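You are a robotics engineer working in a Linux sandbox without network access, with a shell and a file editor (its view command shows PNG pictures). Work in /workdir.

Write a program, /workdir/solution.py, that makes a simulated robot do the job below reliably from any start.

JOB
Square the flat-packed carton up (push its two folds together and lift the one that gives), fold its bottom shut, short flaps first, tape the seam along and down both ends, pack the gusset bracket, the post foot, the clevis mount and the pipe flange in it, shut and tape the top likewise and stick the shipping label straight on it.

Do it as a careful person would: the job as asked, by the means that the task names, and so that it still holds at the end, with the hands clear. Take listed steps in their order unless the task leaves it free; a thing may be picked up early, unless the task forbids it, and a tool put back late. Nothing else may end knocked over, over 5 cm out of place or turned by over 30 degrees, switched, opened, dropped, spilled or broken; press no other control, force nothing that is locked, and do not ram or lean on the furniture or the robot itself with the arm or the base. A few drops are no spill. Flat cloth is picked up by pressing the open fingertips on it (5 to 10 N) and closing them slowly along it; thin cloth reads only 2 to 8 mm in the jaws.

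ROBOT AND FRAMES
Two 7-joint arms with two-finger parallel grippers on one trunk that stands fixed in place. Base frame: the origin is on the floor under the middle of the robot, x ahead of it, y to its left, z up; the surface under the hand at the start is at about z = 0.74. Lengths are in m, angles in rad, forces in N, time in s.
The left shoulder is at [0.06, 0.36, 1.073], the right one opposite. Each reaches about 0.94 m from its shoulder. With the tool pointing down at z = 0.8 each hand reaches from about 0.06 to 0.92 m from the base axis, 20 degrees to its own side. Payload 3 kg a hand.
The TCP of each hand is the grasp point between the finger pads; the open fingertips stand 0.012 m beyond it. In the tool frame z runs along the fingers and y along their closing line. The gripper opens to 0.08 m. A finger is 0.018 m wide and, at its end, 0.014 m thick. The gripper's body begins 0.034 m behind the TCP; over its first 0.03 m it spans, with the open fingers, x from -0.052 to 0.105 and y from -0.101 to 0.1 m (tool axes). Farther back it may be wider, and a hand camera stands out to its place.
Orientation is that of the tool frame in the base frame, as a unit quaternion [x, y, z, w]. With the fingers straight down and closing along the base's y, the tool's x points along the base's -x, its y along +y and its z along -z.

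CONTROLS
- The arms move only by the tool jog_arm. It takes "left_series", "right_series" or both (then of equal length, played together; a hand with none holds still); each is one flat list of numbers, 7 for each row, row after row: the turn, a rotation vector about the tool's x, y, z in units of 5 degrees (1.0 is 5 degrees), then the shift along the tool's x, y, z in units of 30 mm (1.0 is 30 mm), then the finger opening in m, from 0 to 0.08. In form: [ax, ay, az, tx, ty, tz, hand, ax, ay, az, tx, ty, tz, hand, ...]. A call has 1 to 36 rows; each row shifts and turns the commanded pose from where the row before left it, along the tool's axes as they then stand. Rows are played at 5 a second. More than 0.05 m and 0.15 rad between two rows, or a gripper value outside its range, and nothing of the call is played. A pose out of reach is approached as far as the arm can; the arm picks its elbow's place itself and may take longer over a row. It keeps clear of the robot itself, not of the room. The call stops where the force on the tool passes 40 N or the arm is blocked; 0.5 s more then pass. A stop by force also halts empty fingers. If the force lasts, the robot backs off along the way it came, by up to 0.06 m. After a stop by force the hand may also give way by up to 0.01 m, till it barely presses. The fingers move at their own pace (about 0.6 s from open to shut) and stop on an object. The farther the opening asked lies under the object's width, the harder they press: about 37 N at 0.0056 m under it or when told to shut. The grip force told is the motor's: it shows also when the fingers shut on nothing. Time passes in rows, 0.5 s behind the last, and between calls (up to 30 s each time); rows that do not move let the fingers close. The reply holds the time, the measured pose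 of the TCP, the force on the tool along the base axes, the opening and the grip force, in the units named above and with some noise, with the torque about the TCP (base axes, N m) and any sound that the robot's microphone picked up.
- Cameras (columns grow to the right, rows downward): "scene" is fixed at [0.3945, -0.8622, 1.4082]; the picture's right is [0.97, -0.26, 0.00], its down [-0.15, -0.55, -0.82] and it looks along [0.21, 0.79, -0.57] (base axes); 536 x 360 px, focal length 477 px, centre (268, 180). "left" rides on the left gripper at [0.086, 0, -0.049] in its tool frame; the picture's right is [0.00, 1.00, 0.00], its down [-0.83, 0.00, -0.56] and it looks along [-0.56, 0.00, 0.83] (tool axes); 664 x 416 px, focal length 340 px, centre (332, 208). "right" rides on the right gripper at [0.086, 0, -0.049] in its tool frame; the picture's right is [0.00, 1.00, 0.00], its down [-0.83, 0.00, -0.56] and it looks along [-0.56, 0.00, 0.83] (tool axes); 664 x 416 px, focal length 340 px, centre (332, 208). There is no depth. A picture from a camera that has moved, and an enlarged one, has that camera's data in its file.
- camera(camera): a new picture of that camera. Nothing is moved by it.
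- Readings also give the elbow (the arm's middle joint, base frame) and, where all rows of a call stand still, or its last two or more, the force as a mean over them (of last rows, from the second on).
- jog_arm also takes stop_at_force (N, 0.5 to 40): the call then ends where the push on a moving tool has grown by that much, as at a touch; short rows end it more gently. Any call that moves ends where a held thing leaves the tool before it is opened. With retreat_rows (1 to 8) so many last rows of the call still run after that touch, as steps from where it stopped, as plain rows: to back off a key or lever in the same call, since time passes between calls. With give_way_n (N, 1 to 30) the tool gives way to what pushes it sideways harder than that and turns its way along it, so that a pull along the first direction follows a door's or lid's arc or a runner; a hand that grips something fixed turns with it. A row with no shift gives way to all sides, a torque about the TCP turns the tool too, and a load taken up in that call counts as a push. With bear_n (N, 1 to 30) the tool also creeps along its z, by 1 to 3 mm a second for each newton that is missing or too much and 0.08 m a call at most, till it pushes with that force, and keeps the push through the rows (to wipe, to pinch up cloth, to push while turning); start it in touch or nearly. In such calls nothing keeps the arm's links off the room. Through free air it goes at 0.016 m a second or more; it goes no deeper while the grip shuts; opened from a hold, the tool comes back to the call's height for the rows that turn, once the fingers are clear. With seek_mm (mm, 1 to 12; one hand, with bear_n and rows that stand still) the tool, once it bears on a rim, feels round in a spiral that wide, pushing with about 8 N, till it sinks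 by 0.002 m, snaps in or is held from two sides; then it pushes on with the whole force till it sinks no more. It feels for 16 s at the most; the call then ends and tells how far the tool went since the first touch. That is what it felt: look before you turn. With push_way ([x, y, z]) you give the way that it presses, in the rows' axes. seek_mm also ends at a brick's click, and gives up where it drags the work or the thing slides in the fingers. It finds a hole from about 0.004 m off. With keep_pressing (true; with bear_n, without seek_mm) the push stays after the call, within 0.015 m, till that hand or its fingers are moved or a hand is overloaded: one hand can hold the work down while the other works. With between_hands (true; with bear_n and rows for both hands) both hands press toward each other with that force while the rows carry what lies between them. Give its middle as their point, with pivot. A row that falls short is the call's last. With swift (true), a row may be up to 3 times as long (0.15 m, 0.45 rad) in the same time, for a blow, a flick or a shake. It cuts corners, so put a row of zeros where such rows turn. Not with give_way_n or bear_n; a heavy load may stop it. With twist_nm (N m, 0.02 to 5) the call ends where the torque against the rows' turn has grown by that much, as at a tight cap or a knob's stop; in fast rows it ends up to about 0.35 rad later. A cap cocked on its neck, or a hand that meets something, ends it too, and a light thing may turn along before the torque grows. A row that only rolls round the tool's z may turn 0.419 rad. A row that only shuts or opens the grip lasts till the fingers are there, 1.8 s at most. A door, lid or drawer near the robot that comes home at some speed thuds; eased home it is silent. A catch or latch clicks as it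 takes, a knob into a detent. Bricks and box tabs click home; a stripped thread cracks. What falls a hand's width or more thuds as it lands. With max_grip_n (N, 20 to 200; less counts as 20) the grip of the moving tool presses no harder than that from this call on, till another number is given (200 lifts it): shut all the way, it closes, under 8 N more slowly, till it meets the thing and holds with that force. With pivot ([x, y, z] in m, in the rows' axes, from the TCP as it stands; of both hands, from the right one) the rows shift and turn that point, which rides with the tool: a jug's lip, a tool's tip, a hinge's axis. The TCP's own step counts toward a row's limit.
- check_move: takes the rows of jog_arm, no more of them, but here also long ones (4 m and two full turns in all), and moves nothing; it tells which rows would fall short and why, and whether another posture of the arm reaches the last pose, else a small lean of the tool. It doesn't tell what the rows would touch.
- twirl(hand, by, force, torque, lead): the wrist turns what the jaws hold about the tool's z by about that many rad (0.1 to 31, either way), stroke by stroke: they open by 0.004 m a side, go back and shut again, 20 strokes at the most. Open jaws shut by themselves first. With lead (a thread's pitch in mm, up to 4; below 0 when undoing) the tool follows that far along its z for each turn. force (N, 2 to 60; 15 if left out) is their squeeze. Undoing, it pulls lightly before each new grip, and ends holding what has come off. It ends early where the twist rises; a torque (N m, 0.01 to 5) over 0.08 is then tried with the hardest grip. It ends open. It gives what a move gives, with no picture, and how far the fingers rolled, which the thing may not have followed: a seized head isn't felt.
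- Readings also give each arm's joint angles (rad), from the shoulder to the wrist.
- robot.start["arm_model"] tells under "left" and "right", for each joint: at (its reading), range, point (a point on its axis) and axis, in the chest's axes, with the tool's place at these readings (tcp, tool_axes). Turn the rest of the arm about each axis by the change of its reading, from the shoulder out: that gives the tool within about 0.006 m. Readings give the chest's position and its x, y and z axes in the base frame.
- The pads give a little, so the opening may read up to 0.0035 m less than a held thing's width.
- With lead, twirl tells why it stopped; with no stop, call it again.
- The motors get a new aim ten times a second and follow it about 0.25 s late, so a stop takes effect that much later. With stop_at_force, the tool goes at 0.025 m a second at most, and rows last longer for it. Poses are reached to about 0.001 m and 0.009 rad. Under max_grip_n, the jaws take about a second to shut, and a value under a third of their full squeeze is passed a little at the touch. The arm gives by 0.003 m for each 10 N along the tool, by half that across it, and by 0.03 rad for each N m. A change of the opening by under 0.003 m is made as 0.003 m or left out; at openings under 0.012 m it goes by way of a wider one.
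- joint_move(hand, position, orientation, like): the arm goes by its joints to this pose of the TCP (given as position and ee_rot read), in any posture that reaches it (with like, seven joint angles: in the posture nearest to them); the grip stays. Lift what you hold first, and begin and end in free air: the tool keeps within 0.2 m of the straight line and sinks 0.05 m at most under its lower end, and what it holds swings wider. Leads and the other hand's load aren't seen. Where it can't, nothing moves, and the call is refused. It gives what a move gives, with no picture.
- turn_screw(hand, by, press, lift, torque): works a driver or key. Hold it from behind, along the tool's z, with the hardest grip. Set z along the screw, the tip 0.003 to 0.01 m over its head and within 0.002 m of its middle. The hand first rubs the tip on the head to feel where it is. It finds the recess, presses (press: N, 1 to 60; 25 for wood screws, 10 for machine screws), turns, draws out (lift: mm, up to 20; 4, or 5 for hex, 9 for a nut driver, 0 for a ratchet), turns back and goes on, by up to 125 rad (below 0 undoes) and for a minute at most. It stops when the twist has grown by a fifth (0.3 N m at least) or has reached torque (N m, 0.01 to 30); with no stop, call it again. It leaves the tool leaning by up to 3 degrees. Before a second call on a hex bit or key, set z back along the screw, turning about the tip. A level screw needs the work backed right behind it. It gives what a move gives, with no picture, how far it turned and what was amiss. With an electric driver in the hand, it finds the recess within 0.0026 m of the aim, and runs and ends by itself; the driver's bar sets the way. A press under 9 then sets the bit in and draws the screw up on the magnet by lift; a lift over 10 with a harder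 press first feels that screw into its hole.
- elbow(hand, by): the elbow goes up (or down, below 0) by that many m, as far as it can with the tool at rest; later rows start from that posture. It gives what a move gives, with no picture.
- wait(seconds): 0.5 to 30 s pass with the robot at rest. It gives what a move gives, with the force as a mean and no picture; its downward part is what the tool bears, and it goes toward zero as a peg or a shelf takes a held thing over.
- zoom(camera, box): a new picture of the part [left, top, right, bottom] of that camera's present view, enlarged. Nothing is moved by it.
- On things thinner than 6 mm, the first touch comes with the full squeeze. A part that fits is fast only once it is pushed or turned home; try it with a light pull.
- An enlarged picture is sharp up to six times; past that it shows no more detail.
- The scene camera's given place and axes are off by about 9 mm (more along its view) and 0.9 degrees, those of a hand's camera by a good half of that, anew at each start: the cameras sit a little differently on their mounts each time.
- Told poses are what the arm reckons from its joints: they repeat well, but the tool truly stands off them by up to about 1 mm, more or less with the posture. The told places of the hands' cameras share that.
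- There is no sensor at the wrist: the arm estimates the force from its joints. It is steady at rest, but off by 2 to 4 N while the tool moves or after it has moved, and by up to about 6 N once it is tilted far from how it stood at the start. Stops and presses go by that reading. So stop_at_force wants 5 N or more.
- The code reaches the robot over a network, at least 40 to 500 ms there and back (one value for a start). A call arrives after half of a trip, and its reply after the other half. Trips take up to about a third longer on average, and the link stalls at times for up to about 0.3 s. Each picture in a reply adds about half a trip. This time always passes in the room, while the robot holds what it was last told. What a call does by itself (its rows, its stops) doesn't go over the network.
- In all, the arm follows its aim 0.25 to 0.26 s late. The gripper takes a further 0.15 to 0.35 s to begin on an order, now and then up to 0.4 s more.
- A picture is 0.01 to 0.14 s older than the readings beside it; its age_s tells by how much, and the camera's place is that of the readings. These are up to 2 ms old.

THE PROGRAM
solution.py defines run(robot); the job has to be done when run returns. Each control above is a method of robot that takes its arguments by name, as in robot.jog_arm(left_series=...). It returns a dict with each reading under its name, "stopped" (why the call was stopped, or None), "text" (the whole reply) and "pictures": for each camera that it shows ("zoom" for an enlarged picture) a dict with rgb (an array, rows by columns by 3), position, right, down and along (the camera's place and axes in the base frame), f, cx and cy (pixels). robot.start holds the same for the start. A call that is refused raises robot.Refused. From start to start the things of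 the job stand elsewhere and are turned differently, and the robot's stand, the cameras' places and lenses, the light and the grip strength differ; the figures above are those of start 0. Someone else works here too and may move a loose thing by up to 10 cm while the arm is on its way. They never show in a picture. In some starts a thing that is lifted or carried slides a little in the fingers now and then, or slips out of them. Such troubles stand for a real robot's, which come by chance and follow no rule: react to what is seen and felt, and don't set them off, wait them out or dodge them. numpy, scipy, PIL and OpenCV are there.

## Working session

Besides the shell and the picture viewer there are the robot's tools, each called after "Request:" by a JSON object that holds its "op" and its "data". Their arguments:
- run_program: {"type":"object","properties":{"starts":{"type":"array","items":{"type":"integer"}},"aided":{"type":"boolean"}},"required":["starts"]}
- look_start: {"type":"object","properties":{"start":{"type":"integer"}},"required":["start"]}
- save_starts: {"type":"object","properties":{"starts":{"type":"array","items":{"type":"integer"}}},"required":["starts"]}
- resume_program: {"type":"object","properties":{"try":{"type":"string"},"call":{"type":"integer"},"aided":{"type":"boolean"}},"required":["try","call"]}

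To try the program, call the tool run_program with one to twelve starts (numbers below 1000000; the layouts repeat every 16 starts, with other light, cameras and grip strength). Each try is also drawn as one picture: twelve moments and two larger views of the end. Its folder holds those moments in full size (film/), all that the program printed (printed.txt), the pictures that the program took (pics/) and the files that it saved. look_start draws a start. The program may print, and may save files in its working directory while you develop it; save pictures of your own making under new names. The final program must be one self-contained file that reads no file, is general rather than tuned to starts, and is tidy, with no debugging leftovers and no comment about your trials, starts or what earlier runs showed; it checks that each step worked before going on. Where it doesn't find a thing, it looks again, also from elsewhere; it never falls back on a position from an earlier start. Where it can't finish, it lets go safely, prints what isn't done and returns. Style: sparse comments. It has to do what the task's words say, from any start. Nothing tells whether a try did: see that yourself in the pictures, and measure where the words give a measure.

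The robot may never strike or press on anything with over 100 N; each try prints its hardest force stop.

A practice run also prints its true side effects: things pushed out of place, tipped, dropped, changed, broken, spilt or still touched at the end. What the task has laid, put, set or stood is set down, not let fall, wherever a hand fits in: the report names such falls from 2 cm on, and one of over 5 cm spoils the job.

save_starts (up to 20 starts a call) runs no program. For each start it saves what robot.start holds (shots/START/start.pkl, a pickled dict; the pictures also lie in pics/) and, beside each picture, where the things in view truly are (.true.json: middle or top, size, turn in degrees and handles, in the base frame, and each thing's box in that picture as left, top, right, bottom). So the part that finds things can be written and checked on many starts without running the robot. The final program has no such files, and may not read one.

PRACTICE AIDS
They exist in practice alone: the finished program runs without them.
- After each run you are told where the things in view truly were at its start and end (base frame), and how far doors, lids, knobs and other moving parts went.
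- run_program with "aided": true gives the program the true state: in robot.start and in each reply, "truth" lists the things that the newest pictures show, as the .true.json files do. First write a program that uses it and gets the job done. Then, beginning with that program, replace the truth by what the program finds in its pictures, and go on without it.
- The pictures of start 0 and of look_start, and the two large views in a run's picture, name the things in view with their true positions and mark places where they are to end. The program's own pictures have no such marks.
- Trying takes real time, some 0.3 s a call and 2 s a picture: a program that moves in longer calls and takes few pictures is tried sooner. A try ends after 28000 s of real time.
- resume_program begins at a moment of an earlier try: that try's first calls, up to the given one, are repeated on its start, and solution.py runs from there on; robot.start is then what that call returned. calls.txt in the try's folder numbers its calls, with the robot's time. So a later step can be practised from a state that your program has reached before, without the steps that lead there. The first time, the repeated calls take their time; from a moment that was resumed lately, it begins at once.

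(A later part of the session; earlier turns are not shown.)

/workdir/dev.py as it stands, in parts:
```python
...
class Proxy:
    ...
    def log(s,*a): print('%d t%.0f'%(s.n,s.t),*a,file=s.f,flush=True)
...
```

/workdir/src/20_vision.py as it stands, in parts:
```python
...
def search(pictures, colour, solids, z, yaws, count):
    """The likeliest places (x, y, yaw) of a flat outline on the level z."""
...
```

```bash
cd /workdir && cat dev.py | head -150; ls runs | tail -30
```

```text
# ================= development harness (not part of the final program)
import pickle,zlib,base64,traceback,time as _time
np.set_printoptions(suppress=True,linewidth=200)
class Proxy:
    def __init__(s,r): s.r=r; s.start=r.start; s.Refused=r.Refused; s.n=0; s.t=r.start['time']; s.truth={}; s.f=open('log.txt','w'); s.states={}; s.shots=[]; s.pic=0
    def log(s,*a): print('%d t%.0f'%(s.n,s.t),*a,file=s.f,flush=True)
    def __getattr__(s,k):
        def call(**kw):
            s.n+=1; r=getattr(s.r,k)(**kw); s.t=r.get('time',s.t)
            if r.get('truth') and k in('camera','zoom'):
                for t in r['truth']: s.truth[t['name'].replace('flat-packed carton','C').strip()]=dict(t,n=s.n)
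            if k in('camera','zoom'):
                p=r['pictures'][kw['camera'] if k=='camera' else 'zoom']; f=sys._getframe(); w=[]
                while f: w+=[f.f_code.co_name] if f.f_code.co_name in vars(Job) else []; f=f.f_back
                s.shots.append(dict(n=s.n,cam=kw['camera'],where=w,pic={a:(np.array(v) if a!='rgb' else cv2.imencode('.png',v)[1]) for a,v in p.items()},truth=r.get('truth'),aim=dict(s.job.hands.aim),box=s.job.box and (s.job.box.turns,*s.job.box.values())))
            for l in r['text'].split('\n'):
                if not l.startswith(('left_','right_','time','chest')) and 'joints allow' not in l and not('as much as was asked' in l and sys._getframe(3).f_code.co_name in('set_down','stand_up','lay_gun')) and 'stops so far' not in l and k not in('camera','zoom') and l.strip(): s.log('  >',re.sub(r'the force on the tool |; the commanded pose.*|\(the readings.*?\)|, approached as far as the arm can| by as much as was asked|\(1 is at the shoulder\)','',l)[:150])
            if k=='jog_arm' and SPY:
                T={t['name']:t for c in SPY for t in s.r.camera(camera=c)['truth']}; b=s.job.box; M=rot(Z,b.yaw).T; p=vec(*r['right_position']); R=Rotation.from_quat(r['right_ee_rot']).as_matrix(); g=T.get('red tape gun'); c=T.get('flat-packed carton')
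                s.log('SPY','L' if 'left_series' in kw else 'R',(M@(p+R@vec(-.175,-.033,0)-b.at(0,0))*1000).round(),g and (R.T@(vec(*g['centre'])-p)*1000).round(),c and (c['centre'],c['yaw']),(M@r['right_force']).round(),(R.T@r['right_moment']).round(2))
            if k=='jog_arm':
                F=[np.linalg.norm(r[h+'_force']) for h in HANDS]; f=sys._getframe()
                while f.f_back and f.f_code.co_name not in vars(Job): f=f.f_back
                for h in HANDS:
                    q=vec(*r[h+'_joint angles'])
                    if h+'_series' in kw and abs(q[:,None]-s.job.hands.arms[h].limits).min()<.06: s.log('  Q',f.f_code.co_name,h,q.round(2))
                if f.f_code.co_name=='run_tape' and 'right_series' in kw and TAPE_LOG:
                    g=sys._getframe()
                    while g.f_back is not f: g=g.f_back
                    b=s.job.box; M=rot(Z,b.yaw).T; p=vec(*r['right_position'])+Rotation.from_quat(r['right_ee_rot']).as_matrix()@f.f_locals['roller']
                    if g.f_code.co_name!='roll' or TAPE_LOG>1: s.log('  T',g.f_code.co_name,(M@(p-b.at(0,0))*1000).round().astype(int),'shift',(M@f.f_locals['shift']*1000).round().astype(int),'F',(M@r['right_force']).round().astype(int),(M@r['left_force']).round().astype(int),'open %.1f'%(r['right_opening']*1000))
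                if 'left_series' in kw and r['left_elbow'][1]>.40: s.log('  E',f.f_code.co_name,np.round(r['left_elbow'],2),np.round(r['left_joint angles'],1))
                if max(F)>FORCE_LOG: s.log('  F',f.f_code.co_name,f.f_lineno,*[np.round(r[h+'_force']).astype(int) for h in HANDS])
            return r
        return call
import sys
SPY=[]; FORCE_LOG=17; TAPE_LOG=1
def carton_truth(t):
    if 'C' not in t: return ''
    s='C%s y%.0f t%s '%(np.round(t['C']['centre'],3),t['C']['yaw'],t['C']['tilt'])
    for n in sorted(t):
        if 'now' in t[n] and t[n]['n']>=t['C']['n']-3 and abs(t[n]['now'])>1.5: s+=''.join(w[0] if w!='bottom' else 'B' for w in n.split()[1:3])+':%.0f '%t[n]['now']
    return s
def rel(P,h,name):
    t=P.truth.get(name); p,R=P.job.hands.pose(h)
    return t and ((R.T@(vec(*t['centre'])-p)*1000).round(),t['yaw'],t.get('tilt'),P.n-t['n'])
def watch(name):
    f=getattr(Job,name)
    def g(job,*a,**k):
        P=job.hands.robot
        if not name.startswith(('look','follow','metal','draw')):
            P.log(name,*[x if not isinstance(x,tuple) else np.round(x,3) for x in a if isinstance(x,(str,int,tuple)) and name not in('put_gun_back','run_tape')][:2]); h=job.hands; r=h.robot; h.robot=None; reply=h.reply; h.reply={k:v for k,v in reply.items() if k not in('pictures','arm_model','truth')}
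            P.states[P.n]=name,zlib.compress(pickle.dumps(plain(job))); h.robot=r; h.reply=reply
        try:
            v=f(job,*a,**k)
            if name=='metal_inside': P.log(' inside',round(float(v),3))
            if name=='raise_gun':
                d=rel(P,'right','red tape gun'); P.log(' droop',round(v,1),d and (d[0],round(heading((-d[0][0],d[0][2])),1),d[-1]),'grip',job.hands.reply['right_finger_force'])
            return v
        except Trouble as t: P.log('!!',name,t); raise
        finally:
            if name in('look_at_box','follow_box') and job.box: P.log(name,job.box.turns,job.box.values()[:2].round(4),job.box.values()[2:].round().astype(int),LAST,'|',carton_truth(P.truth))
            if name=='look_at_lying': P.log(name,job.lying.round(3),LAST,'|',carton_truth(P.truth))
            if name in('survey','look_for_parts'): P.log(name,job.edge,{n[:4]:(p[:2].round(3).tolist(),n in P.truth and ((p[:2]-P.truth[n]['centre'][:2])*1000).round().tolist()) for n,p in job.parts.items()})
            if name=='take_part': P.log(' took',a[0],'opening',job.hands.opening('left'),LAST,rel(P,'left',a[0]))
    g.__name__=name; setattr(Job,name,g)
def plain(o):
    if type(o).__name__ in('Job','Hands','Arm','Camera','Box'): return ('OBJ',type(o).__name__,plain(vars(o)))
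    return {k:plain(v) for k,v in o.items()} if isinstance(o,dict) else o
def alive(o):
    if isinstance(o,tuple) and len(o)==3 and isinstance(o[0],str) and o[0]=='OBJ':
        x=object.__new__(globals()[o[1]]); x.__dict__=alive(o[2]); o[1]=='Camera' and setattr(x,'mount',np.r_[x.mount,0,0][:8]); return x
    return {k:alive(v) for k,v in o.items()} if isinstance(o,dict) else o
LAST=[0]; _fit=fit
def fit(*a,**k):
    r=_fit(*a,**k); LAST[0]=round(float(r[1]),2); return r
for _n in 'survey look_for_parts look_at_box look_at_lying follow_box take_part park tug draw shift_box slide_flat unfold stand_up shear spread fold_short_flaps shut_and_tape take_gun raise_gun run_tape put_gun_back quarter_turn pack_part metal_inside take_label lay_label'.split()+WATCH:
    if hasattr(Job,_n): watch(_n)
def run(robot):
    P=Proxy(robot)
    if RESUME:
        n,blob=min(RESUME,key=lambda r:abs(r[0]-robot.start['time']))[1:]; job=alive(pickle.loads(zlib.decompress(base64.b64decode(blob)))); job.hands.robot=P; P.n=n
    else: job=Job(P)
    P.job=job
    try:
        try: main(job,P); P.log('DONE')
        except (Trouble,robot.Refused) as t: print('Stopped',t); P.log('STOPPED',t)
        job.hands.withdraw()
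    except Exception: print(traceback.format_exc()[-700:]); P.log(traceback.format_exc()[-900:])
    finally: pickle.dump(P.states,open('states.pkl','wb')); pickle.dump(dict(shots=P.shots,cameras=plain(job.hands.cameras)),open('shots.pkl','wb'))
063_start15
064_start15
065_start15
066_start15
067_start15
068_start17
068_start18
068_start19
068_start20
068_start22
068_start24
068_start25
068_start27
068_start28
068_start29
073_start18
074_start27
075_start25
076_start138
076_start32
076_start34
076_start37
076_start39
076_start40
076_start41
076_start43
076_start44
076_start45
076_start46
076_start47
```

```bash
cd /workdir && grep -nE "shut_and_tape|take_gun|raise_gun|droop|run_tape|  T |put_gun|heard|!!|left the" runs/076_start39/log.txt | sed -n 1,60p | cut -c1-170
```

```text
6:27 t41 !! take_part the gusset bracket is not where it was
8:27 t41 !! park the gusset bracket is not where it was
33:206 t346 shut_and_tape
35:226 t394 take_gun
36:232 t404 raise_gun
37:235 t412  droop -11.2 (array([-33.,  18.,  -2.]), np.float64(-3.5), 0) grip 36.8
38:235 t412 run_tape
39:237 t416   T climb [122   0 -41] shift [0 0 0] F [10  7  3] [-1  0  9] open 23.6
40:238 t420   T climb [133  -1  17] shift [13  0  0] F [ 5  6 -6] [-1  1  9] open 23.6
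41:239 t424   T climb [142  -1 -42] shift [13  0  0] F [ 5  6 -4] [-1  1  9] open 23.2
42:240 t425   T climb [132   0 -42] shift [13  0  0] F [ 8  6 -1] [-1  1  9] open 23.2
43:241 t429   T climb [136  -1  18] shift [16  0  0] F [ 5  4 -6] [-1  1  9] open 23.6
44:242 t432   T climb [143   0 -39] shift [16  0  0] F [ 3  5 -4] [0 1 8] open 23.2
45:243 t433   T climb [135   0 -40] shift [16  0  0] F [ 7  5 -2] [0 1 9] open 23.2
46:244 t437   T climb [137  -1  18] shift [17  0  0] F [ 4  3 -6] [-1  1  9] open 23.2
47:245 t440   T climb [145  -1 -40] shift [17  0  0] F [ 4  5 -3] [0 1 9] open 22.9
48:246 t443 !! run_tape the tape has not taken
49:246 t443 put_gun_back
50:256 t462 !! shut_and_tape the tape has not taken
52:264 t472 shut_and_tape
53:270 t481 !! draw the right arm cannot get there (it found no way there; nothing moved)
54:270 t481 !! shut_and_tape the right arm cannot get there (it found no way there; nothing moved)
56:277 t488 shut_and_tape
57:283 t498 !! draw the right arm cannot get there (it found no way there; nothing moved)
58:283 t498 !! shut_and_tape the right arm cannot get there (it found no way there; nothing moved)
60:290 t504 shut_and_tape
61:296 t514 !! draw the right arm cannot get there (it found no way there; nothing moved)
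62:296 t514 !! shut_and_tape the right arm cannot get there (it found no way there; nothing moved)
64:303 t523 shut_and_tape
65:309 t532 !! draw the right arm cannot get there (it found no way there; nothing moved)
66:309 t532 !! shut_and_tape the right arm cannot get there (it found no way there; nothing moved)
68:316 t539 shut_and_tape
69:322 t549 !! draw the right arm cannot get there (it found no way there; nothing moved)
70:322 t549 !! shut_and_tape the right arm cannot get there (it found no way there; nothing moved)
72:329 t556 shut_and_tape
73:335 t565 !! draw the right arm cannot get there (it found no way there; nothing moved)
74:335 t565 !! shut_and_tape the right arm cannot get there (it found no way there; nothing moved)
```

```bash
cd /workdir && grep -nE "shut_and_tape|take_gun|raise_gun|droop|run_tape|  T |put_gun|heard|!!|left the|look_at_box|follow_box" runs/076_start47/log.txt | sed -n 8,100p | cut -c1-170
```

```text
29:201 t366 raise_gun
30:204 t374  droop -11.0 (array([-33.,  17.,  -2.]), np.float64(-3.5), 0) grip 42.7
31:204 t374 run_tape
32:206 t378   T climb [122  -1 -42] shift [0 0 0] F [ 2 -2 -2] [-1  0  8] open 21.8
33:207 t381   > heard: rip, rip
34:207 t381   T climb [116  -1  19] shift [-2  0  0] F [-1 -2 -4] [-1  0  8] open 21.8
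35:209 t385   T press_on_top [97 -1 15] shift [-2  0  0] F [-2 -2 -3] [-1  0  8] open 21.8
36:210 t386   T press_on_top [97 -1 14] shift [-2  0 -2] F [-2 -2 -2] [-1  0  8] open 21.8
37:211 t387   > heard: rip
38:211 t387   T press_on_top [97 -1 14] shift [-2  0 -4] F [-1 -2  6] [0 0 8] open 21.8
39:212 t390   > heard: rip, rip
40:215 t402   > heard: rip, rip, rip, rip
41:217 t408   > heard: rip
42:217 t408   T press_on_wall [-118    0   -6] shift [-2  0  0] F [-5 -2 -4] [-1  0  7] open 21.8
43:218 t409   T press_on_wall [-114    0   -6] shift [2 0 0] F [-5 -3 -4] [0 0 7] open 21.8
44:219 t410   T press_on_wall [-111    0   -7] shift [6 0 0] F [-6 -3 -4] [0 0 7] open 21.8
45:220 t411   T press_on_wall [-107   -1   -7] shift [10  0  0] F [-6 -3 -4] [0 0 7] open 21.8
46:221 t412   T press_on_wall [-104   -1   -7] shift [13  0  0] F [-8 -3 -4] [0 0 7] open 21.8
47:222 t413   T press_on_wall [-102   -2   -7] shift [16  0  0] F [-9 -4 -3] [1 0 7] open 21.8
48:223 t416   > heard: snap
49:223 t416 !! run_tape the roller does not meet the wall
50:223 t416 put_gun_back
51:233 t437 !! shut_and_tape the roller does not meet the wall
52:241 t448 look_at_box 0 [ 0.6299 -0.1915] [-20  89  83  84  85  84] [0.68] | C[ 0.601 -0.261  0.866] y-20 t90 bB:90 bw:93 fB:90 lB:90 lw:87 rB:90 rw:87 
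53:241 t448 shut_and_tape
54:260 t487 follow_box 0 [ 0.6296 -0.1881] [-20  89  90  90  90  90] [0.81] | C[ 0.601 -0.261  0.866] y-20 t90 bB:90 bw:93 fB:90 lB:90 lw:87 rB:90 
55:260 t487 take_gun
56:266 t498 raise_gun
57:269 t505  droop -10.7 (array([-33.,  18.,  -3.]), np.float64(-5.2), 0) grip 43.1
58:269 t505 run_tape
59:271 t509   > heard: rip
60:271 t509   T climb [123   0 -44] shift [0 0 0] F [ 4  0 -3] [-3  1  9] open 21.8
61:272 t513   > heard: rip, rip
62:272 t513   T climb [117   0  18] shift [-1  0  0] F [-2 -3 -3] [-3  1  9] open 21.8
63:274 t517   T press_on_top [98 -1 14] shift [-1  0  0] F [ 0 -2 -4] [-3  1  9] open 21.8
64:275 t518   > heard: rip
65:275 t518   T press_on_top [98  0 14] shift [-1  0 -2] F [ 0 -3  2] [-3  1  9] open 21.8
66:276 t521   > heard: rip, rip
67:279 t533   > heard: rip, rip, rip, rip
68:281 t539   > heard: rip
69:281 t539   T press_on_wall [-117    0   -8] shift [-1  0  0] F [-7 -3 -3] [-1  0  9] open 21.8
70:282 t540   T press_on_wall [-114    1   -8] shift [3 0 0] F [-8 -4 -2] [1 1 8] open 21.8
71:283 t541   T press_on_wall [-113    0   -9] shift [7 0 0] F [-9 -3 -2] [1 1 9] open 21.8
72:284 t543   > heard: rip, rip
73:285 t545   > heard: snap
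74:287 t550 put_gun_back
75:305 t579 look_at_box 0 [ 0.6401 -0.1898] [-15  89  89  91  87  82] [0.71] | C[ 0.617 -0.261  0.866] y-15 t90 bB:90 bw:93 fB:90 lB:90 lw:87 rB:90 rw:87 
76:305 t579 shut_and_tape
78:325 t615 look_at_box 0 [ 0.6035 -0.183 ] [-30  89  89  91  85  87] [0.76] | C[ 0.562 -0.247  0.866] y-30 t90 bB:90 bw:93 fB:90 lB:90 lw:87 rB:90 rw:87 
79:341 t653 follow_box 0 [ 0.6031 -0.1808] [-30  89  90  90  90  90] [0.83] | C[ 0.562 -0.248  0.866] y-30 t90 bB:90 bw:93 fB:90 ft:2 lB:90 lw:87 rB:90 
80:341 t653 take_gun
81:347 t664 raise_gun
82:350 t672  droop -10.8 (array([-33.,  17.,  -2.]), np.float64(-3.5), 0) grip 43.1
83:350 t672 run_tape
84:352 t676   T climb [122   0 -43] shift [0 0 0] F [ 2 -2 -3] [-1  1 10] open 21.8
85:353 t679   T climb [117   0  18] shift [-1  0  0] F [-1 -1 -5] [-2  1 10] open 21.8
86:354 t682   T climb [129   1 -42] shift [-1  0  0] F [ 1 -2 -4] [-1  1 10] open 21.8
87:355 t684   > heard: rip
88:355 t684   T climb [122   0 -44] shift [-1  0  0] F [ 3 -1 -4] [-2  1 10] open 21.8
89:356 t688   > heard: rip, rip
90:356 t688   T climb [115   0  18] shift [-4  0  0] F [-1 -2 -5] [-2  1 10] open 21.8
91:358 t692   T press_on_top [95  0 15] shift [-4  0  0] F [-1  0 -4] [-2  0  9] open 21.8
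92:359 t692   T press_on_top [95  0 13] shift [-4  0 -2] F [-1  0 -1] [-2  1  9] open 21.8
93:360 t693   T press_on_top [95  0 13] shift [-4  0 -4] F [-1 -1  6] [-1  0  9] open 21.8
94:361 t697   > heard: rip, rip
95:364 t708   > heard: rip, rip, rip, rip
96:366 t714   T press_on_wall [-118    0   -5] shift [-4  0  0] F [-4 -3 -2] [-3 -1 10] open 21.8
97:367 t715   > heard: rip
98:367 t715   T press_on_wall [-115    1   -7] shift [2 0 0] F [-7 -1 -2] [1 0 9] open 21.8
99:368 t716   T press_on_wall [-112    1   -7] shift [6 0 0] F [-8 -2 -3] [2 0 9] open 21.8
100:369 t719   > heard: rip, rip
101:370 t721   > heard: snap
102:372 t725 put_gun_back
103:390 t755 look_at_box 0 [ 0.6155 -0.1817] [-24  89  85  85  85  85] [0.73] | C[ 0.581 -0.249  0.866] y-24 t90 bB:90 bw:93 fB:90 lB:90 lw:87 rB:90 rw:87 
105:412 t804 look_at_box 1 [ 0.5697 -0.1749] [-23  93   7   0   2  -2] [0.26] | C[ 0.538 -0.246  0.848] y66 t87 bB:90 bw:93 fB:90 lB:90 lw:87 
107:431 t845 look_at_box 2 [ 0.567  -0.1794] [-27  94   1   0   0   1] [0.87] | C[ 0.535 -0.248  0.792] y154 t90 bw:93 rB:90 rw:87 
109:446 t877 look_at_box 2 [ 0.5657 -0.179 ] [-27  94   1   0 -68 -69] [0.83] | C[ 0.534 -0.248  0.792] y154 t90 bt:-69 bw:93 ft:-68 rB:90 rw:87 
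111:460 t900 look_at_box 2 [ 0.5706 -0.1794] [-29  93 -67 -71 -68 -69] [0.84] | C[ 0.535 -0.247  0.792] y151 t90 bt:-69 bw:93 ft:-68 lt:-71 rB:90 rt:-67 rw:87 
116:472 t918 follow_box 2 [ 0.5706 -0.1793] [-29  93 -67 -71 -68 -69] [0.87] | C[ 0.535 -0.247  0.792] y151 t90 bB:90 bt:-69 bw:93 ft:-68 rB:90 rt:-67 rw:87 
131:480 t930 !! pack_part out of reach, approached as far as the arm can: row 1 (row 1: joint 7 at its end (1 is at the shoulder); short by 0.016 m and 0.105 rad)
143:520 t1002 follow_box 2 [ 0.5706 -0.1793] [-29  93 -67 -71 -68 -69] [0.88] | C[ 0.535 -0.247  0.792] y151 t90 bt:-69 bw:93 ft:-68 rB:90 rt:-67 rw:87 
149:539 t1032 follow_box 2 [ 0.5709 -0.1798] [-29  93 -67 -71 -68 -69] [0.88] | C[ 0.536 -0.247  0.792] y151 t90 bB:90 bt:-69 bw:93 fB:90 rB:90 rt:-67 rw:87 
155:558 t1062 follow_box 2 [ 0.5706 -0.1789] [-29  93 -67 -71 -68 -69] [0.97] | C[ 0.536 -0.247  0.793] y151 t90 bB:90 bt:-69 bw:93 fB:90 rB:90 rt:-67 rw:87 
161:577 t1092 follow_box 2 [ 0.5707 -0.1789] [-29  93 -67 -71 -68 -69] [0.97] | C[ 0.536 -0.247  0.793] y151 t90 bB:90 bt:-69 bw:93 ft:-68 rB:90 rt:-67 rw:87 
164:595 t1119 look_at_box 2 [ 0.5706 -0.1787] [-29  93 -67 -72 -67 -69] [0.85] | C[ 0.536 -0.247  0.793] y151 t90 bt:-69 bw:93 ft:-68 lt:-71 rB:90 rt:-67 rw:87 
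166:609 t1146 look_at_box 2 [ 0.5701 -0.179 ] [ -30   94   49 -181  -67  -69] [0.85] | C[ 0.534 -0.246  0.793] y150 t90 bt:-69 bw:93 ft:-68 lt:53 rB:90 rt:55 rw:87 
169:613 t1154 !! fold_short_flaps stopped in row 8 (right hand): the force on the tool passed its limit at 40 N (the readings are from after the stop); the commanded pose
170:621 t1164 look_at_box 2 [ 0.5767 -0.1812] [-31  94  61  61 -68 -70] [0.85] | C[ 0.539 -0.247  0.793] y149 t90 bt:-69 bw:93 ft:-68 lt:67 rB:90 rt:55 rw:87 
171:621 t1164 shut_and_tape
172:640 t1211 follow_box 2 [ 0.5758 -0.1804] [-30  94  90  90  90  90] [0.93] | C[ 0.54  -0.248  0.792] y150 t90 bB:90 bt:90 bw:93 fB:90 ft:90 lt:90 rB:90 rt:90 rw:87 
173:640 t1211 take_gun
174:646 t1222 raise_gun
175:649 t1230  droop -10.9 (array([-33.,  17.,  -2.]), np.float64(-3.5), 0) grip 43.1
```

```bash
cd /workdir && cat > tmp/near.py <<'E'
import sys,glob,re
for d in sorted(sum([glob.glob('/workdir/runs/'+a+'*') for a in sys.argv[1:]],[])):
    L=open(d+'/log.txt').read().split('\n'); cur=None
    for l in L:
        if ' droop ' in l: g=l.split('grip')[-1]; cur=[]
        if 'T press_on_wall' in l and cur is not None:
            m=re.findall(r'\[([^\]]*)\]',l); v=[list(map(int,x.split())) for x in m]; cur.append('%d/%d F%d L%d o%s'%(v[0][0],v[1][0],v[2][0],v[3][2],l.split()[-1]))
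        if 'follow_box' in l: b=re.search(r'y(-?\d+)',l.split('|')[1]); y0=b and b[1]; tn=l.split()[3]
        if 'look_at_box' in l and cur is not None:
            b=re.search(r'y(-?\d+)',l.split('|')[1]); print(d[-11:],tn,g,' | '.join(cur),'yaw',y0,b and b[1]); cur=None
E
python3 tmp/near.py 076 068 | cut -c1-200
```

```text
068_start17 0  23.5 122/0 F2 L6 o22.0 | -118/-1 F-9 L7 o22.0 | -114/3 F-10 L6 o22.6 yaw -31 -28
068_start17 2  22.9 123/0 F2 L6 o22.0 | -118/-1 F-9 L7 o22.3 yaw 152 152
068_start18 0  40.2 122/0 F10 L9 o21.8 | -118/-1 F0 L10 o21.8 | -117/2 F-3 L8 o21.8 yaw -23 -20
068_start19 0  27.9 121/0 F2 L8 o21.8 | 120/-2 F6 L8 o21.8 | -118/-3 F-4 L7 o21.8 | -115/2 F-6 L7 o21.8 | -111/6 F-8 L5 o22.1 yaw -30 -24
068_start19 2  28.7 121/0 F2 L10 o21.8 | 120/-3 F4 L10 o22.1 | -119/-1 F-7 L7 o21.8 yaw 151 151
068_start20 0  22.1 124/0 F2 L9 o22.1 | -116/0 F-11 L9 o22.1 | -112/5 F-11 L8 o22.1 | -107/9 F-12 L8 o23.0 yaw -31 -28
068_start20 2  22.1 123/0 F2 L10 o22.1 | -118/0 F-12 L8 o22.1 | -115/3 F-12 L7 o22.7 yaw 150 151
068_start22 0  23.0 122/0 F3 L6 o22.1 | -116/0 F-7 L7 o22.1 | -113/4 F-9 L7 o22.1 | -110/7 F-10 L6 o22.3 yaw -28 -22
068_start22 2  23.4 122/0 F3 L8 o22.1 | -118/0 F-10 L7 o22.3 yaw 152 152
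068_start25 0  23.1 121/0 F0 L6 o22.1 | -116/0 F-8 L7 o22.1 | -114/3 F-10 L7 o22.1 yaw -27 -24
068_start25 0  22.5 122/0 F0 L6 o22.1 | -117/-2 F-6 L9 o22.1 | -114/3 F-10 L8 o22.1 | -110/7 F-10 L9 o22.7 yaw -24 -21
068_start25 2  22.8 121/0 F-2 L9 o22.1 yaw 152 152
068_start25 2  23.0 122/0 F-1 L9 o22.1 | -117/0 F-9 L6 o22.7 yaw 152 152
068_start25 2  22.7 121/0 F-2 L9 o22.1 | -118/0 F-10 L7 o22.5 yaw 152 152
068_start27 0  45.3 127/0 F11 L10 o21.8 | -115/3 F-5 L9 o21.8 yaw -31 -28
068_start27 2  45.1 126/0 F6 L5 o21.8 | -110/2 F-1 L0 o21.8 | -103/10 F-2 L-1 o21.8 | -95/18 F-2 L0 o21.8 | -87/26 F-3 L-1 o21.8 | -80/33 F-2 L0 o21.8 | -72/40 F-4 L0 o21.8 yaw 150 148
068_start28 0  45.0 121/0 F-1 L8 o21.9 | 121/-3 F2 L9 o21.9 | -119/-3 F-7 L6 o21.9 | -117/1 F-8 L5 o21.9 yaw -29 -27
068_start28 2  45.0 122/0 F1 L9 o21.9 | -119/-2 F-6 L9 o21.9 | -118/1 F-9 L8 o21.9 yaw 152 152
76_start138 0  23.0 -117/-1 F-5 L6 o22.0 | -113/3 F-7 L5 o22.0 | -109/7 F-6 L6 o22.2 | -107/10 F-8 L6 o22.7 yaw -30 -26
76_start138 2  23.1 -119/-1 F-5 L7 o22.0 | -116/2 F-6 L7 o22.2 yaw 150 150
076_start32 0  22.1 -116/1 F-7 L7 o21.9 | -113/5 F-10 L6 o22.1 yaw -31 -26
076_start32 2  22.0 -119/-2 F-9 L5 o21.9 | -116/1 F-9 L5 o22.6 yaw 152 152
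076_start34 0  34.9 -118/-1 F-4 L10 o22.0 | -116/3 F-6 L9 o22.0 yaw -27 -25
076_start37 0  38.8 -116/0 F-6 L9 o22.0 | -113/4 F-7 L8 o22.0 | -111/8 F-8 L8 o22.0 yaw -27 -21
076_start37 2  38.5 -120/-2 F-7 L7 o22.0 | -118/1 F-6 L6 o22.0 yaw 151 151
076_start37 2  39.1 -119/-2 F-5 L8 o22.0 | -119/1 F-7 L8 o22.0 yaw 151 152
076_start39 0  36.8  yaw -29 -35
076_start40 0  24.0 -119/-3 F-1 L7 o22.0 | -115/1 F-4 L7 o22.0 | -112/5 F-6 L7 o22.0 | -108/8 F-4 L7 o22.3 yaw -30 -24
076_start40 2  24.1 -121/-4 F-3 L5 o22.0 | -119/0 F-6 L5 o22.0 yaw 151 151
076_start41 0  41.9 -118/-1 F-6 L10 o22.0 | -115/3 F-7 L10 o22.0 yaw -27 -26
076_start43 0  36.0 -119/-5 F2 L9 o21.8 | -115/1 F-2 L7 o21.8 | -111/5 F-3 L7 o21.8 | -109/9 F-4 L7 o21.8 yaw -28 -19
076_start43 0  35.9 -117/0 F-3 L11 o21.8 | -115/4 F-5 L10 o21.8 yaw -19 -17
076_start43 0  36.0 -119/-5 F1 L8 o21.8 | -113/2 F-2 L7 o21.8 | -110/7 F-5 L7 o21.8 | -106/11 F-5 L7 o21.8 | -103/14 F-6 L8 o21.8 | -99/18 F-5 L7 o21.8 yaw -29 -17
076_start43 0  36.1 -117/-4 F4 L12 o21.8 | -113/3 F-3 L11 o21.8 | -111/7 F-6 L10 o21.8 yaw -17 -13
076_start43 0  36.0 -118/-2 F-2 L7 o21.8 | -114/3 F-5 L7 o21.8 | -111/6 F-4 L6 o21.8 | -108/10 F-3 L6 o21.8 | -106/12 F-3 L6 o21.8 yaw -29 -22
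076_start43 2  35.8 -119/-5 F0 L11 o21.8 | -116/2 F-5 L9 o21.8 | -114/5 F-5 L9 o21.8 yaw 151 151
076_start44 0  27.0 -118/-1 F0 L9 o22.0 | -115/3 F-4 L9 o22.0 | -113/6 F-4 L9 o22.0 yaw -31 -29Traceback (most recent call last):
  File "/workdir/tmp/near.py", line 10, in <module>
    b=re.search(r'y(-?\d+)',l.split('|')[1]); print(d[-11:],tn,g,' | '.join(cur),'yaw',y0,b and b[1]); cur=None
                            ~~~~~~~~~~~~^^^
IndexError: list index out of range
```

```bash
cd /workdir && sed -n '112,142p;190,240p' runs/076_start47/log.txt | cut -c1-190 | grep -vE "  T |heard: rip"
```

```text
463 t905  inside 0.103
463 t905 pack_part gusset bracket
463 t905 take_part gusset bracket [-360.     18.      0.      0.02]
471 t918  took gusset bracket opening 0.0476 [0.51] (array([-33.,  -0.,   9.]), 91.0, 0, 2)
472 t918 follow_box 2 [ 0.5706 -0.1793] [-29  93 -67 -71 -68 -69] [0.87] | C[ 0.535 -0.247  0.792] y151 t90 bB:90 bt:-69 bw:93 ft:-68 rB:90 rt:-67 rw:87 
474 t925   > left hand out of reach: row 7 (row 7: joint 7 at its end ; short by 0.012 m and 0.087 rad)
474 t925   Q carry left [-1.13 -1.14  1.58  2.3   1.54  1.12  2.07]
475 t926   > left hand out of reach: row 1 (row 1: joint 7 at its end ; short by 0.016 m and 0.105 rad)
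475 t926   Q carry left [-1.13 -1.14  1.58  2.3   1.54  1.12  2.08]
476 t927   > left hand out of reach: row 1 (row 1: joint 7 at its end ; short by 0.016 m and 0.105 rad)
476 t927   Q carry left [-1.13 -1.14  1.58  2.3   1.54  1.12  2.08]
477 t928   > left hand out of reach: row 1 (row 1: joint 7 at its end ; short by 0.016 m and 0.105 rad)
477 t928   Q carry left [-1.13 -1.14  1.58  2.3   1.54  1.12  2.08]
478 t928   > left hand out of reach: row 1 (row 1: joint 7 at its end ; short by 0.016 m and 0.105 rad)
478 t928   Q carry left [-1.13 -1.14  1.58  2.3   1.54  1.12  2.08]
479 t929   > left hand out of reach: row 1 (row 1: joint 7 at its end ; short by 0.016 m and 0.105 rad)
479 t929   Q carry left [-1.13 -1.14  1.58  2.3   1.54  1.12  2.08]
480 t930   > left hand out of reach: row 1 (row 1: joint 7 at its end ; short by 0.016 m and 0.105 rad)
480 t930   Q carry left [-1.13 -1.14  1.58  2.3   1.54  1.12  2.08]
480 t930 !! pack_part out of reach, approached as far as the arm can: row 1 (row 1: joint 7 at its end (1 is at the shoulder); short by 0.016 m and 0.105 rad)
481 t931   > left hand out of reach: row 1 (row 1: joint 7 at its end ; short by 0.006 m and 0.0 rad)
481 t931   Q set_down left [-1.13 -1.16  1.56  2.3   1.54  1.14  2.07]
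488 t948   Q attempt left [ 0.48 -0.28 -0.13  2.67  0.17  0.44 -3.65]
491 t954  inside 0.108
498 t966 look_for_parts 0.4040000000000002 {'clev': ([0.562, 0.09], [1.0, -2.0]), 'post': ([0.475, 0.137], [1.0, -1.0]), 'guss': ([0.47, 0.216], [1.0, -2.0]), 'pipe': ([0.594, 0.172], [2.0, 
498 t966 pack_part gusset bracket
498 t966 park gusset bracket
498 t966 take_part gusset bracket [-180.     15.      0.      0.02]
505 t978  took gusset bracket opening 0.0476 [0.85] (array([25., -1., 26.]), 139.0, 0, 2)
512 t990 take_part gusset bracket [ 0.   10.    0.    0.02]
519 t1002  took gusset bracket opening 0.0476 [0.43] (array([-30.,   1.,  14.]), 1.0, 0, 2)
666 t1271   > heard: snap
668 t1275 put_gun_back
686 t1305 look_at_box 2 [ 0.5788 -0.1833] [-30  94  87  85  86  87] [0.86] | C[ 0.543 -0.25   0.792] y150 t90 bt:90 bw:93 ft:90 lt:90 rB:90 rt:90 rw:87 
689 t1310 take_label
699 t1330   > stopped in row 1 (left hand): passed its limit at 40 N 
699 t1330 !! take_label stopped in row 1 (left hand): the force on the tool passed its limit at 40 N (the readings are from after the stop); the commanded pose is now the measured one
699 t1330 take_label
716 t1357 !! take_label the label is not to be seen
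716 t1357 take_label
732 t1379 !! take_label the label is not to be seen
732 t1379 STOPPED the label is not to be seen
```

```bash
cd /workdir && grep -nE "shut_and_tape|droop|  T |heard|!!|left the|look_at_box|follow_box" runs/076_start43/log.txt | sed -n 8,75p | cut -c1-150 | sed 's/ shift/ s/; s/open //; s/  T //; s/  > heard://'; cat runs/076_start43/printed.txt
```

```text
33:224 t422 climb [122  -1 -43] s [0 0 0] F [ 6  2 -7] [-1  2  8] 21.8
34:225 t425 climb [116   0  19] s [-2  0  0] F [ 3 -1 -7] [-1  2  9] 21.8
35:226 t428 climb [127  -1 -41] s [-2  0  0] F [ 3  2 -7] [-1  2  9] 21.8
36:227 t430  rip
37:227 t430 climb [121  -1 -43] s [-2  0  0] F [ 6  2 -6] [-3  3 10] 21.8
38:228 t434  rip, rip
39:228 t434 climb [113  -1  19] s [-5  0  0] F [ 2  1 -8] [-3  2  9] 21.8
40:230 t438 press_on_top [94 -1 15] s [-5  0  0] F [ 3 -1 -6] [-2  2  8] 21.8
41:231 t439 press_on_top [94 -1 14] s [-5  0 -2] F [ 2  0 -4] [-2  3  8] 21.8
42:232 t440 press_on_top [94 -1 13] s [-5  0 -4] F [ 2 -1  0] [-2  2  8] 21.8
43:233 t443  rip, rip
44:236 t456  rip, rip, rip, rip
45:238 t461 press_on_wall [-119   -1   -5] s [-5  0  0] F [ 2  2 -6] [-3  1  9] 21.8
46:239 t463  rip
47:239 t463 press_on_wall [-115    0   -7] s [1 0 0] F [-2  2 -5] [2 2 7] 21.8
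48:240 t464 press_on_wall [-111   -1   -7] s [5 0 0] F [-3 -1 -7] [3 2 7] 21.8
49:241 t465 press_on_wall [-109    0   -8] s [9 0 0] F [-4  1 -6] [3 2 7] 21.8
50:242 t468  rip, rip
51:243 t470  snap
53:263 t505 look_at_box 0 [ 0.6187 -0.1821] [-20  89  85  89  91  62] [0.73] | C[ 0.59  -0.252  0.866] y-19 t90 bB:90 bw:93 fB:90 lB:90 lw:87 rB:90 rw
54:263 t505 shut_and_tape
55:282 t548 follow_box 0 [ 0.6173 -0.1802] [-21  89  90  90  90  90] [0.72] | C[ 0.59  -0.253  0.866] y-19 t90 bB:90 bw:93 fB:90 ft:2 lB:90 lw:87 rB:9
58:289 t561   > stopped in row 4 (right hand): the held thing left the tool
59:289 t561 !! raise_gun what was held has left the fingers
61:291 t565 !! shut_and_tape what was held has left the fingers
62:299 t576 look_at_box 0 [ 0.6187 -0.1828] [-20  89  90  90  88  59] [0.71] | C[ 0.59  -0.253  0.866] y-19 t90 bB:90 bw:93 fB:90 lB:90 lw:87 rB:90 rw
63:299 t576 shut_and_tape
64:331 t636 follow_box 0 [ 0.6167 -0.1813] [-21  89  90  90  90  90] [0.66] | C[ 0.59  -0.254  0.866] y-19 t90 bB:90 bw:93 fB:90 ft:2 lB:90 lw:87 rB:9
67:340 t655  droop -5.3 (array([-34.,  18.,  12.]), np.float64(19.4), 0) grip 35.9
69:342 t660  rip
70:342 t660 climb [123  -1 -44] s [0 0 0] F [ 7  0 -6] [-3  2 13] 21.8
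71:343 t664  rip
72:343 t664 climb [118  -1  19] s [0 0 0] F [ 3  2 -7] [-2  2 12] 21.8
73:345 t668 press_on_top [99 -1 15] s [0 0 0] F [ 2  1 -7] [-2  2 12] 21.8
74:346 t669 press_on_top [98  0 14] s [ 0  0 -2] F [ 2  1 -4] [-1  1 11] 21.8
75:347 t670  rip
76:347 t670 press_on_top [98  0 14] s [ 0  0 -4] F [2 0 2] [-1  1 11] 21.8
77:348 t673  rip, rip
78:351 t685  rip, rip, rip, rip
79:353 t691 press_on_wall [-117   -1   -6] s [0 0 0] F [-3  0 -6] [-1  3 11] 21.8
80:354 t692  rip
81:354 t692 press_on_wall [-115    0   -7] s [4 0 0] F [-5  0 -7] [ 2  1 10] 21.8
82:355 t695  rip, rip
83:356 t697  snap
85:376 t732 look_at_box 0 [ 0.6239 -0.1808] [-17  89  90  90  89  63] [0.71] | C[ 0.599 -0.252  0.866] y-17 t90 bB:90 bw:93 fB:90 lB:90 lw:87 rB:90 rw
86:376 t732 shut_and_tape
88:396 t772 look_at_box 0 [ 0.6034 -0.1829] [-30  89  90  90  85  86] [0.74] | C[ 0.563 -0.247  0.866] y-29 t90 bB:90 bw:93 fB:90 lB:90 lw:87 rB:90 rw
89:412 t814 follow_box 0 [ 0.6035 -0.1809] [-29  89  90  90  90  90] [0.78] | C[ 0.563 -0.249  0.866] y-29 t90 bB:90 bw:93 fB:90 ft:2 lB:90 lw:87 rB:9
92:421 t833  droop -11.0 (array([-35.,  18.,  10.]), np.float64(15.9), 0) grip 36.0
94:423 t837 climb [122   0 -43] s [0 0 0] F [ 6 -2 -6] [ 0  0 10] 21.8
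95:424 t841 climb [118   0  19] s [-1  0  0] F [ 2  1 -7] [1 0 9] 21.8
96:425 t844 climb [128   0 -41] s [-1  0  0] F [ 3  1 -7] [ 1  0 10] 21.8
97:426 t846  rip
98:426 t846 climb [121   0 -43] s [-1  0  0] F [ 6  2 -5] [-1  0 10] 21.8
99:427 t847 climb [121   0 -44] s [-5  0  0] F [ 6  0 -6] [-2  0 10] 21.8
100:428 t851  rip, rip
101:428 t851 climb [113  -1  18] s [-5  0  0] F [ 2  2 -8] [-1  1  9] 21.8
102:430 t855 press_on_top [93  0 14] s [-5  0  0] F [ 4  1 -8] [-1  0 10] 21.8
103:431 t856 press_on_top [93 -1 13] s [-5  0 -2] F [ 3  1 -5] [-1  1  9] 21.8
104:432 t857 press_on_top [93 -1 13] s [-5  0 -4] F [3 1 1] [-1  1  9] 21.8
105:433 t860  rip, rip
106:436 t872  rip, rip, rip, rip
107:438 t878 press_on_wall [-119    0   -6] s [-5  0  0] F [ 1  1 -6] [-1  2  8] 21.8
108:439 t880  rip
109:439 t880 press_on_wall [-113   -1   -7] s [2 0 0] F [-2  2 -6] [3 2 7] 21.8
110:440 t881 press_on_wall [-110   -1   -8] s [7 0 0] F [-5  2 -7] [4 2 7] 21.8
111:441 t882 press_on_wall [-106   -2   -8] s [11  0  0] F [-5  0 -6] [4 3 7] 21.8
112:442 t883 press_on_wall [-103   -2   -8] s [14  0  0] F [-6  0 -4] [4 3 8] 21.8
Trying again: the long flaps are not held shut
Interrupted: what was held has left the fingers
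Trying again: the long flaps are not held shut
Trying again: the long flaps are not held shut
Interrupted: the roller does not meet the wall
Trying again: the tape does not go down both ends
Trying again: the tape does not go down both ends
Trying again: what was held has left the fingers
```

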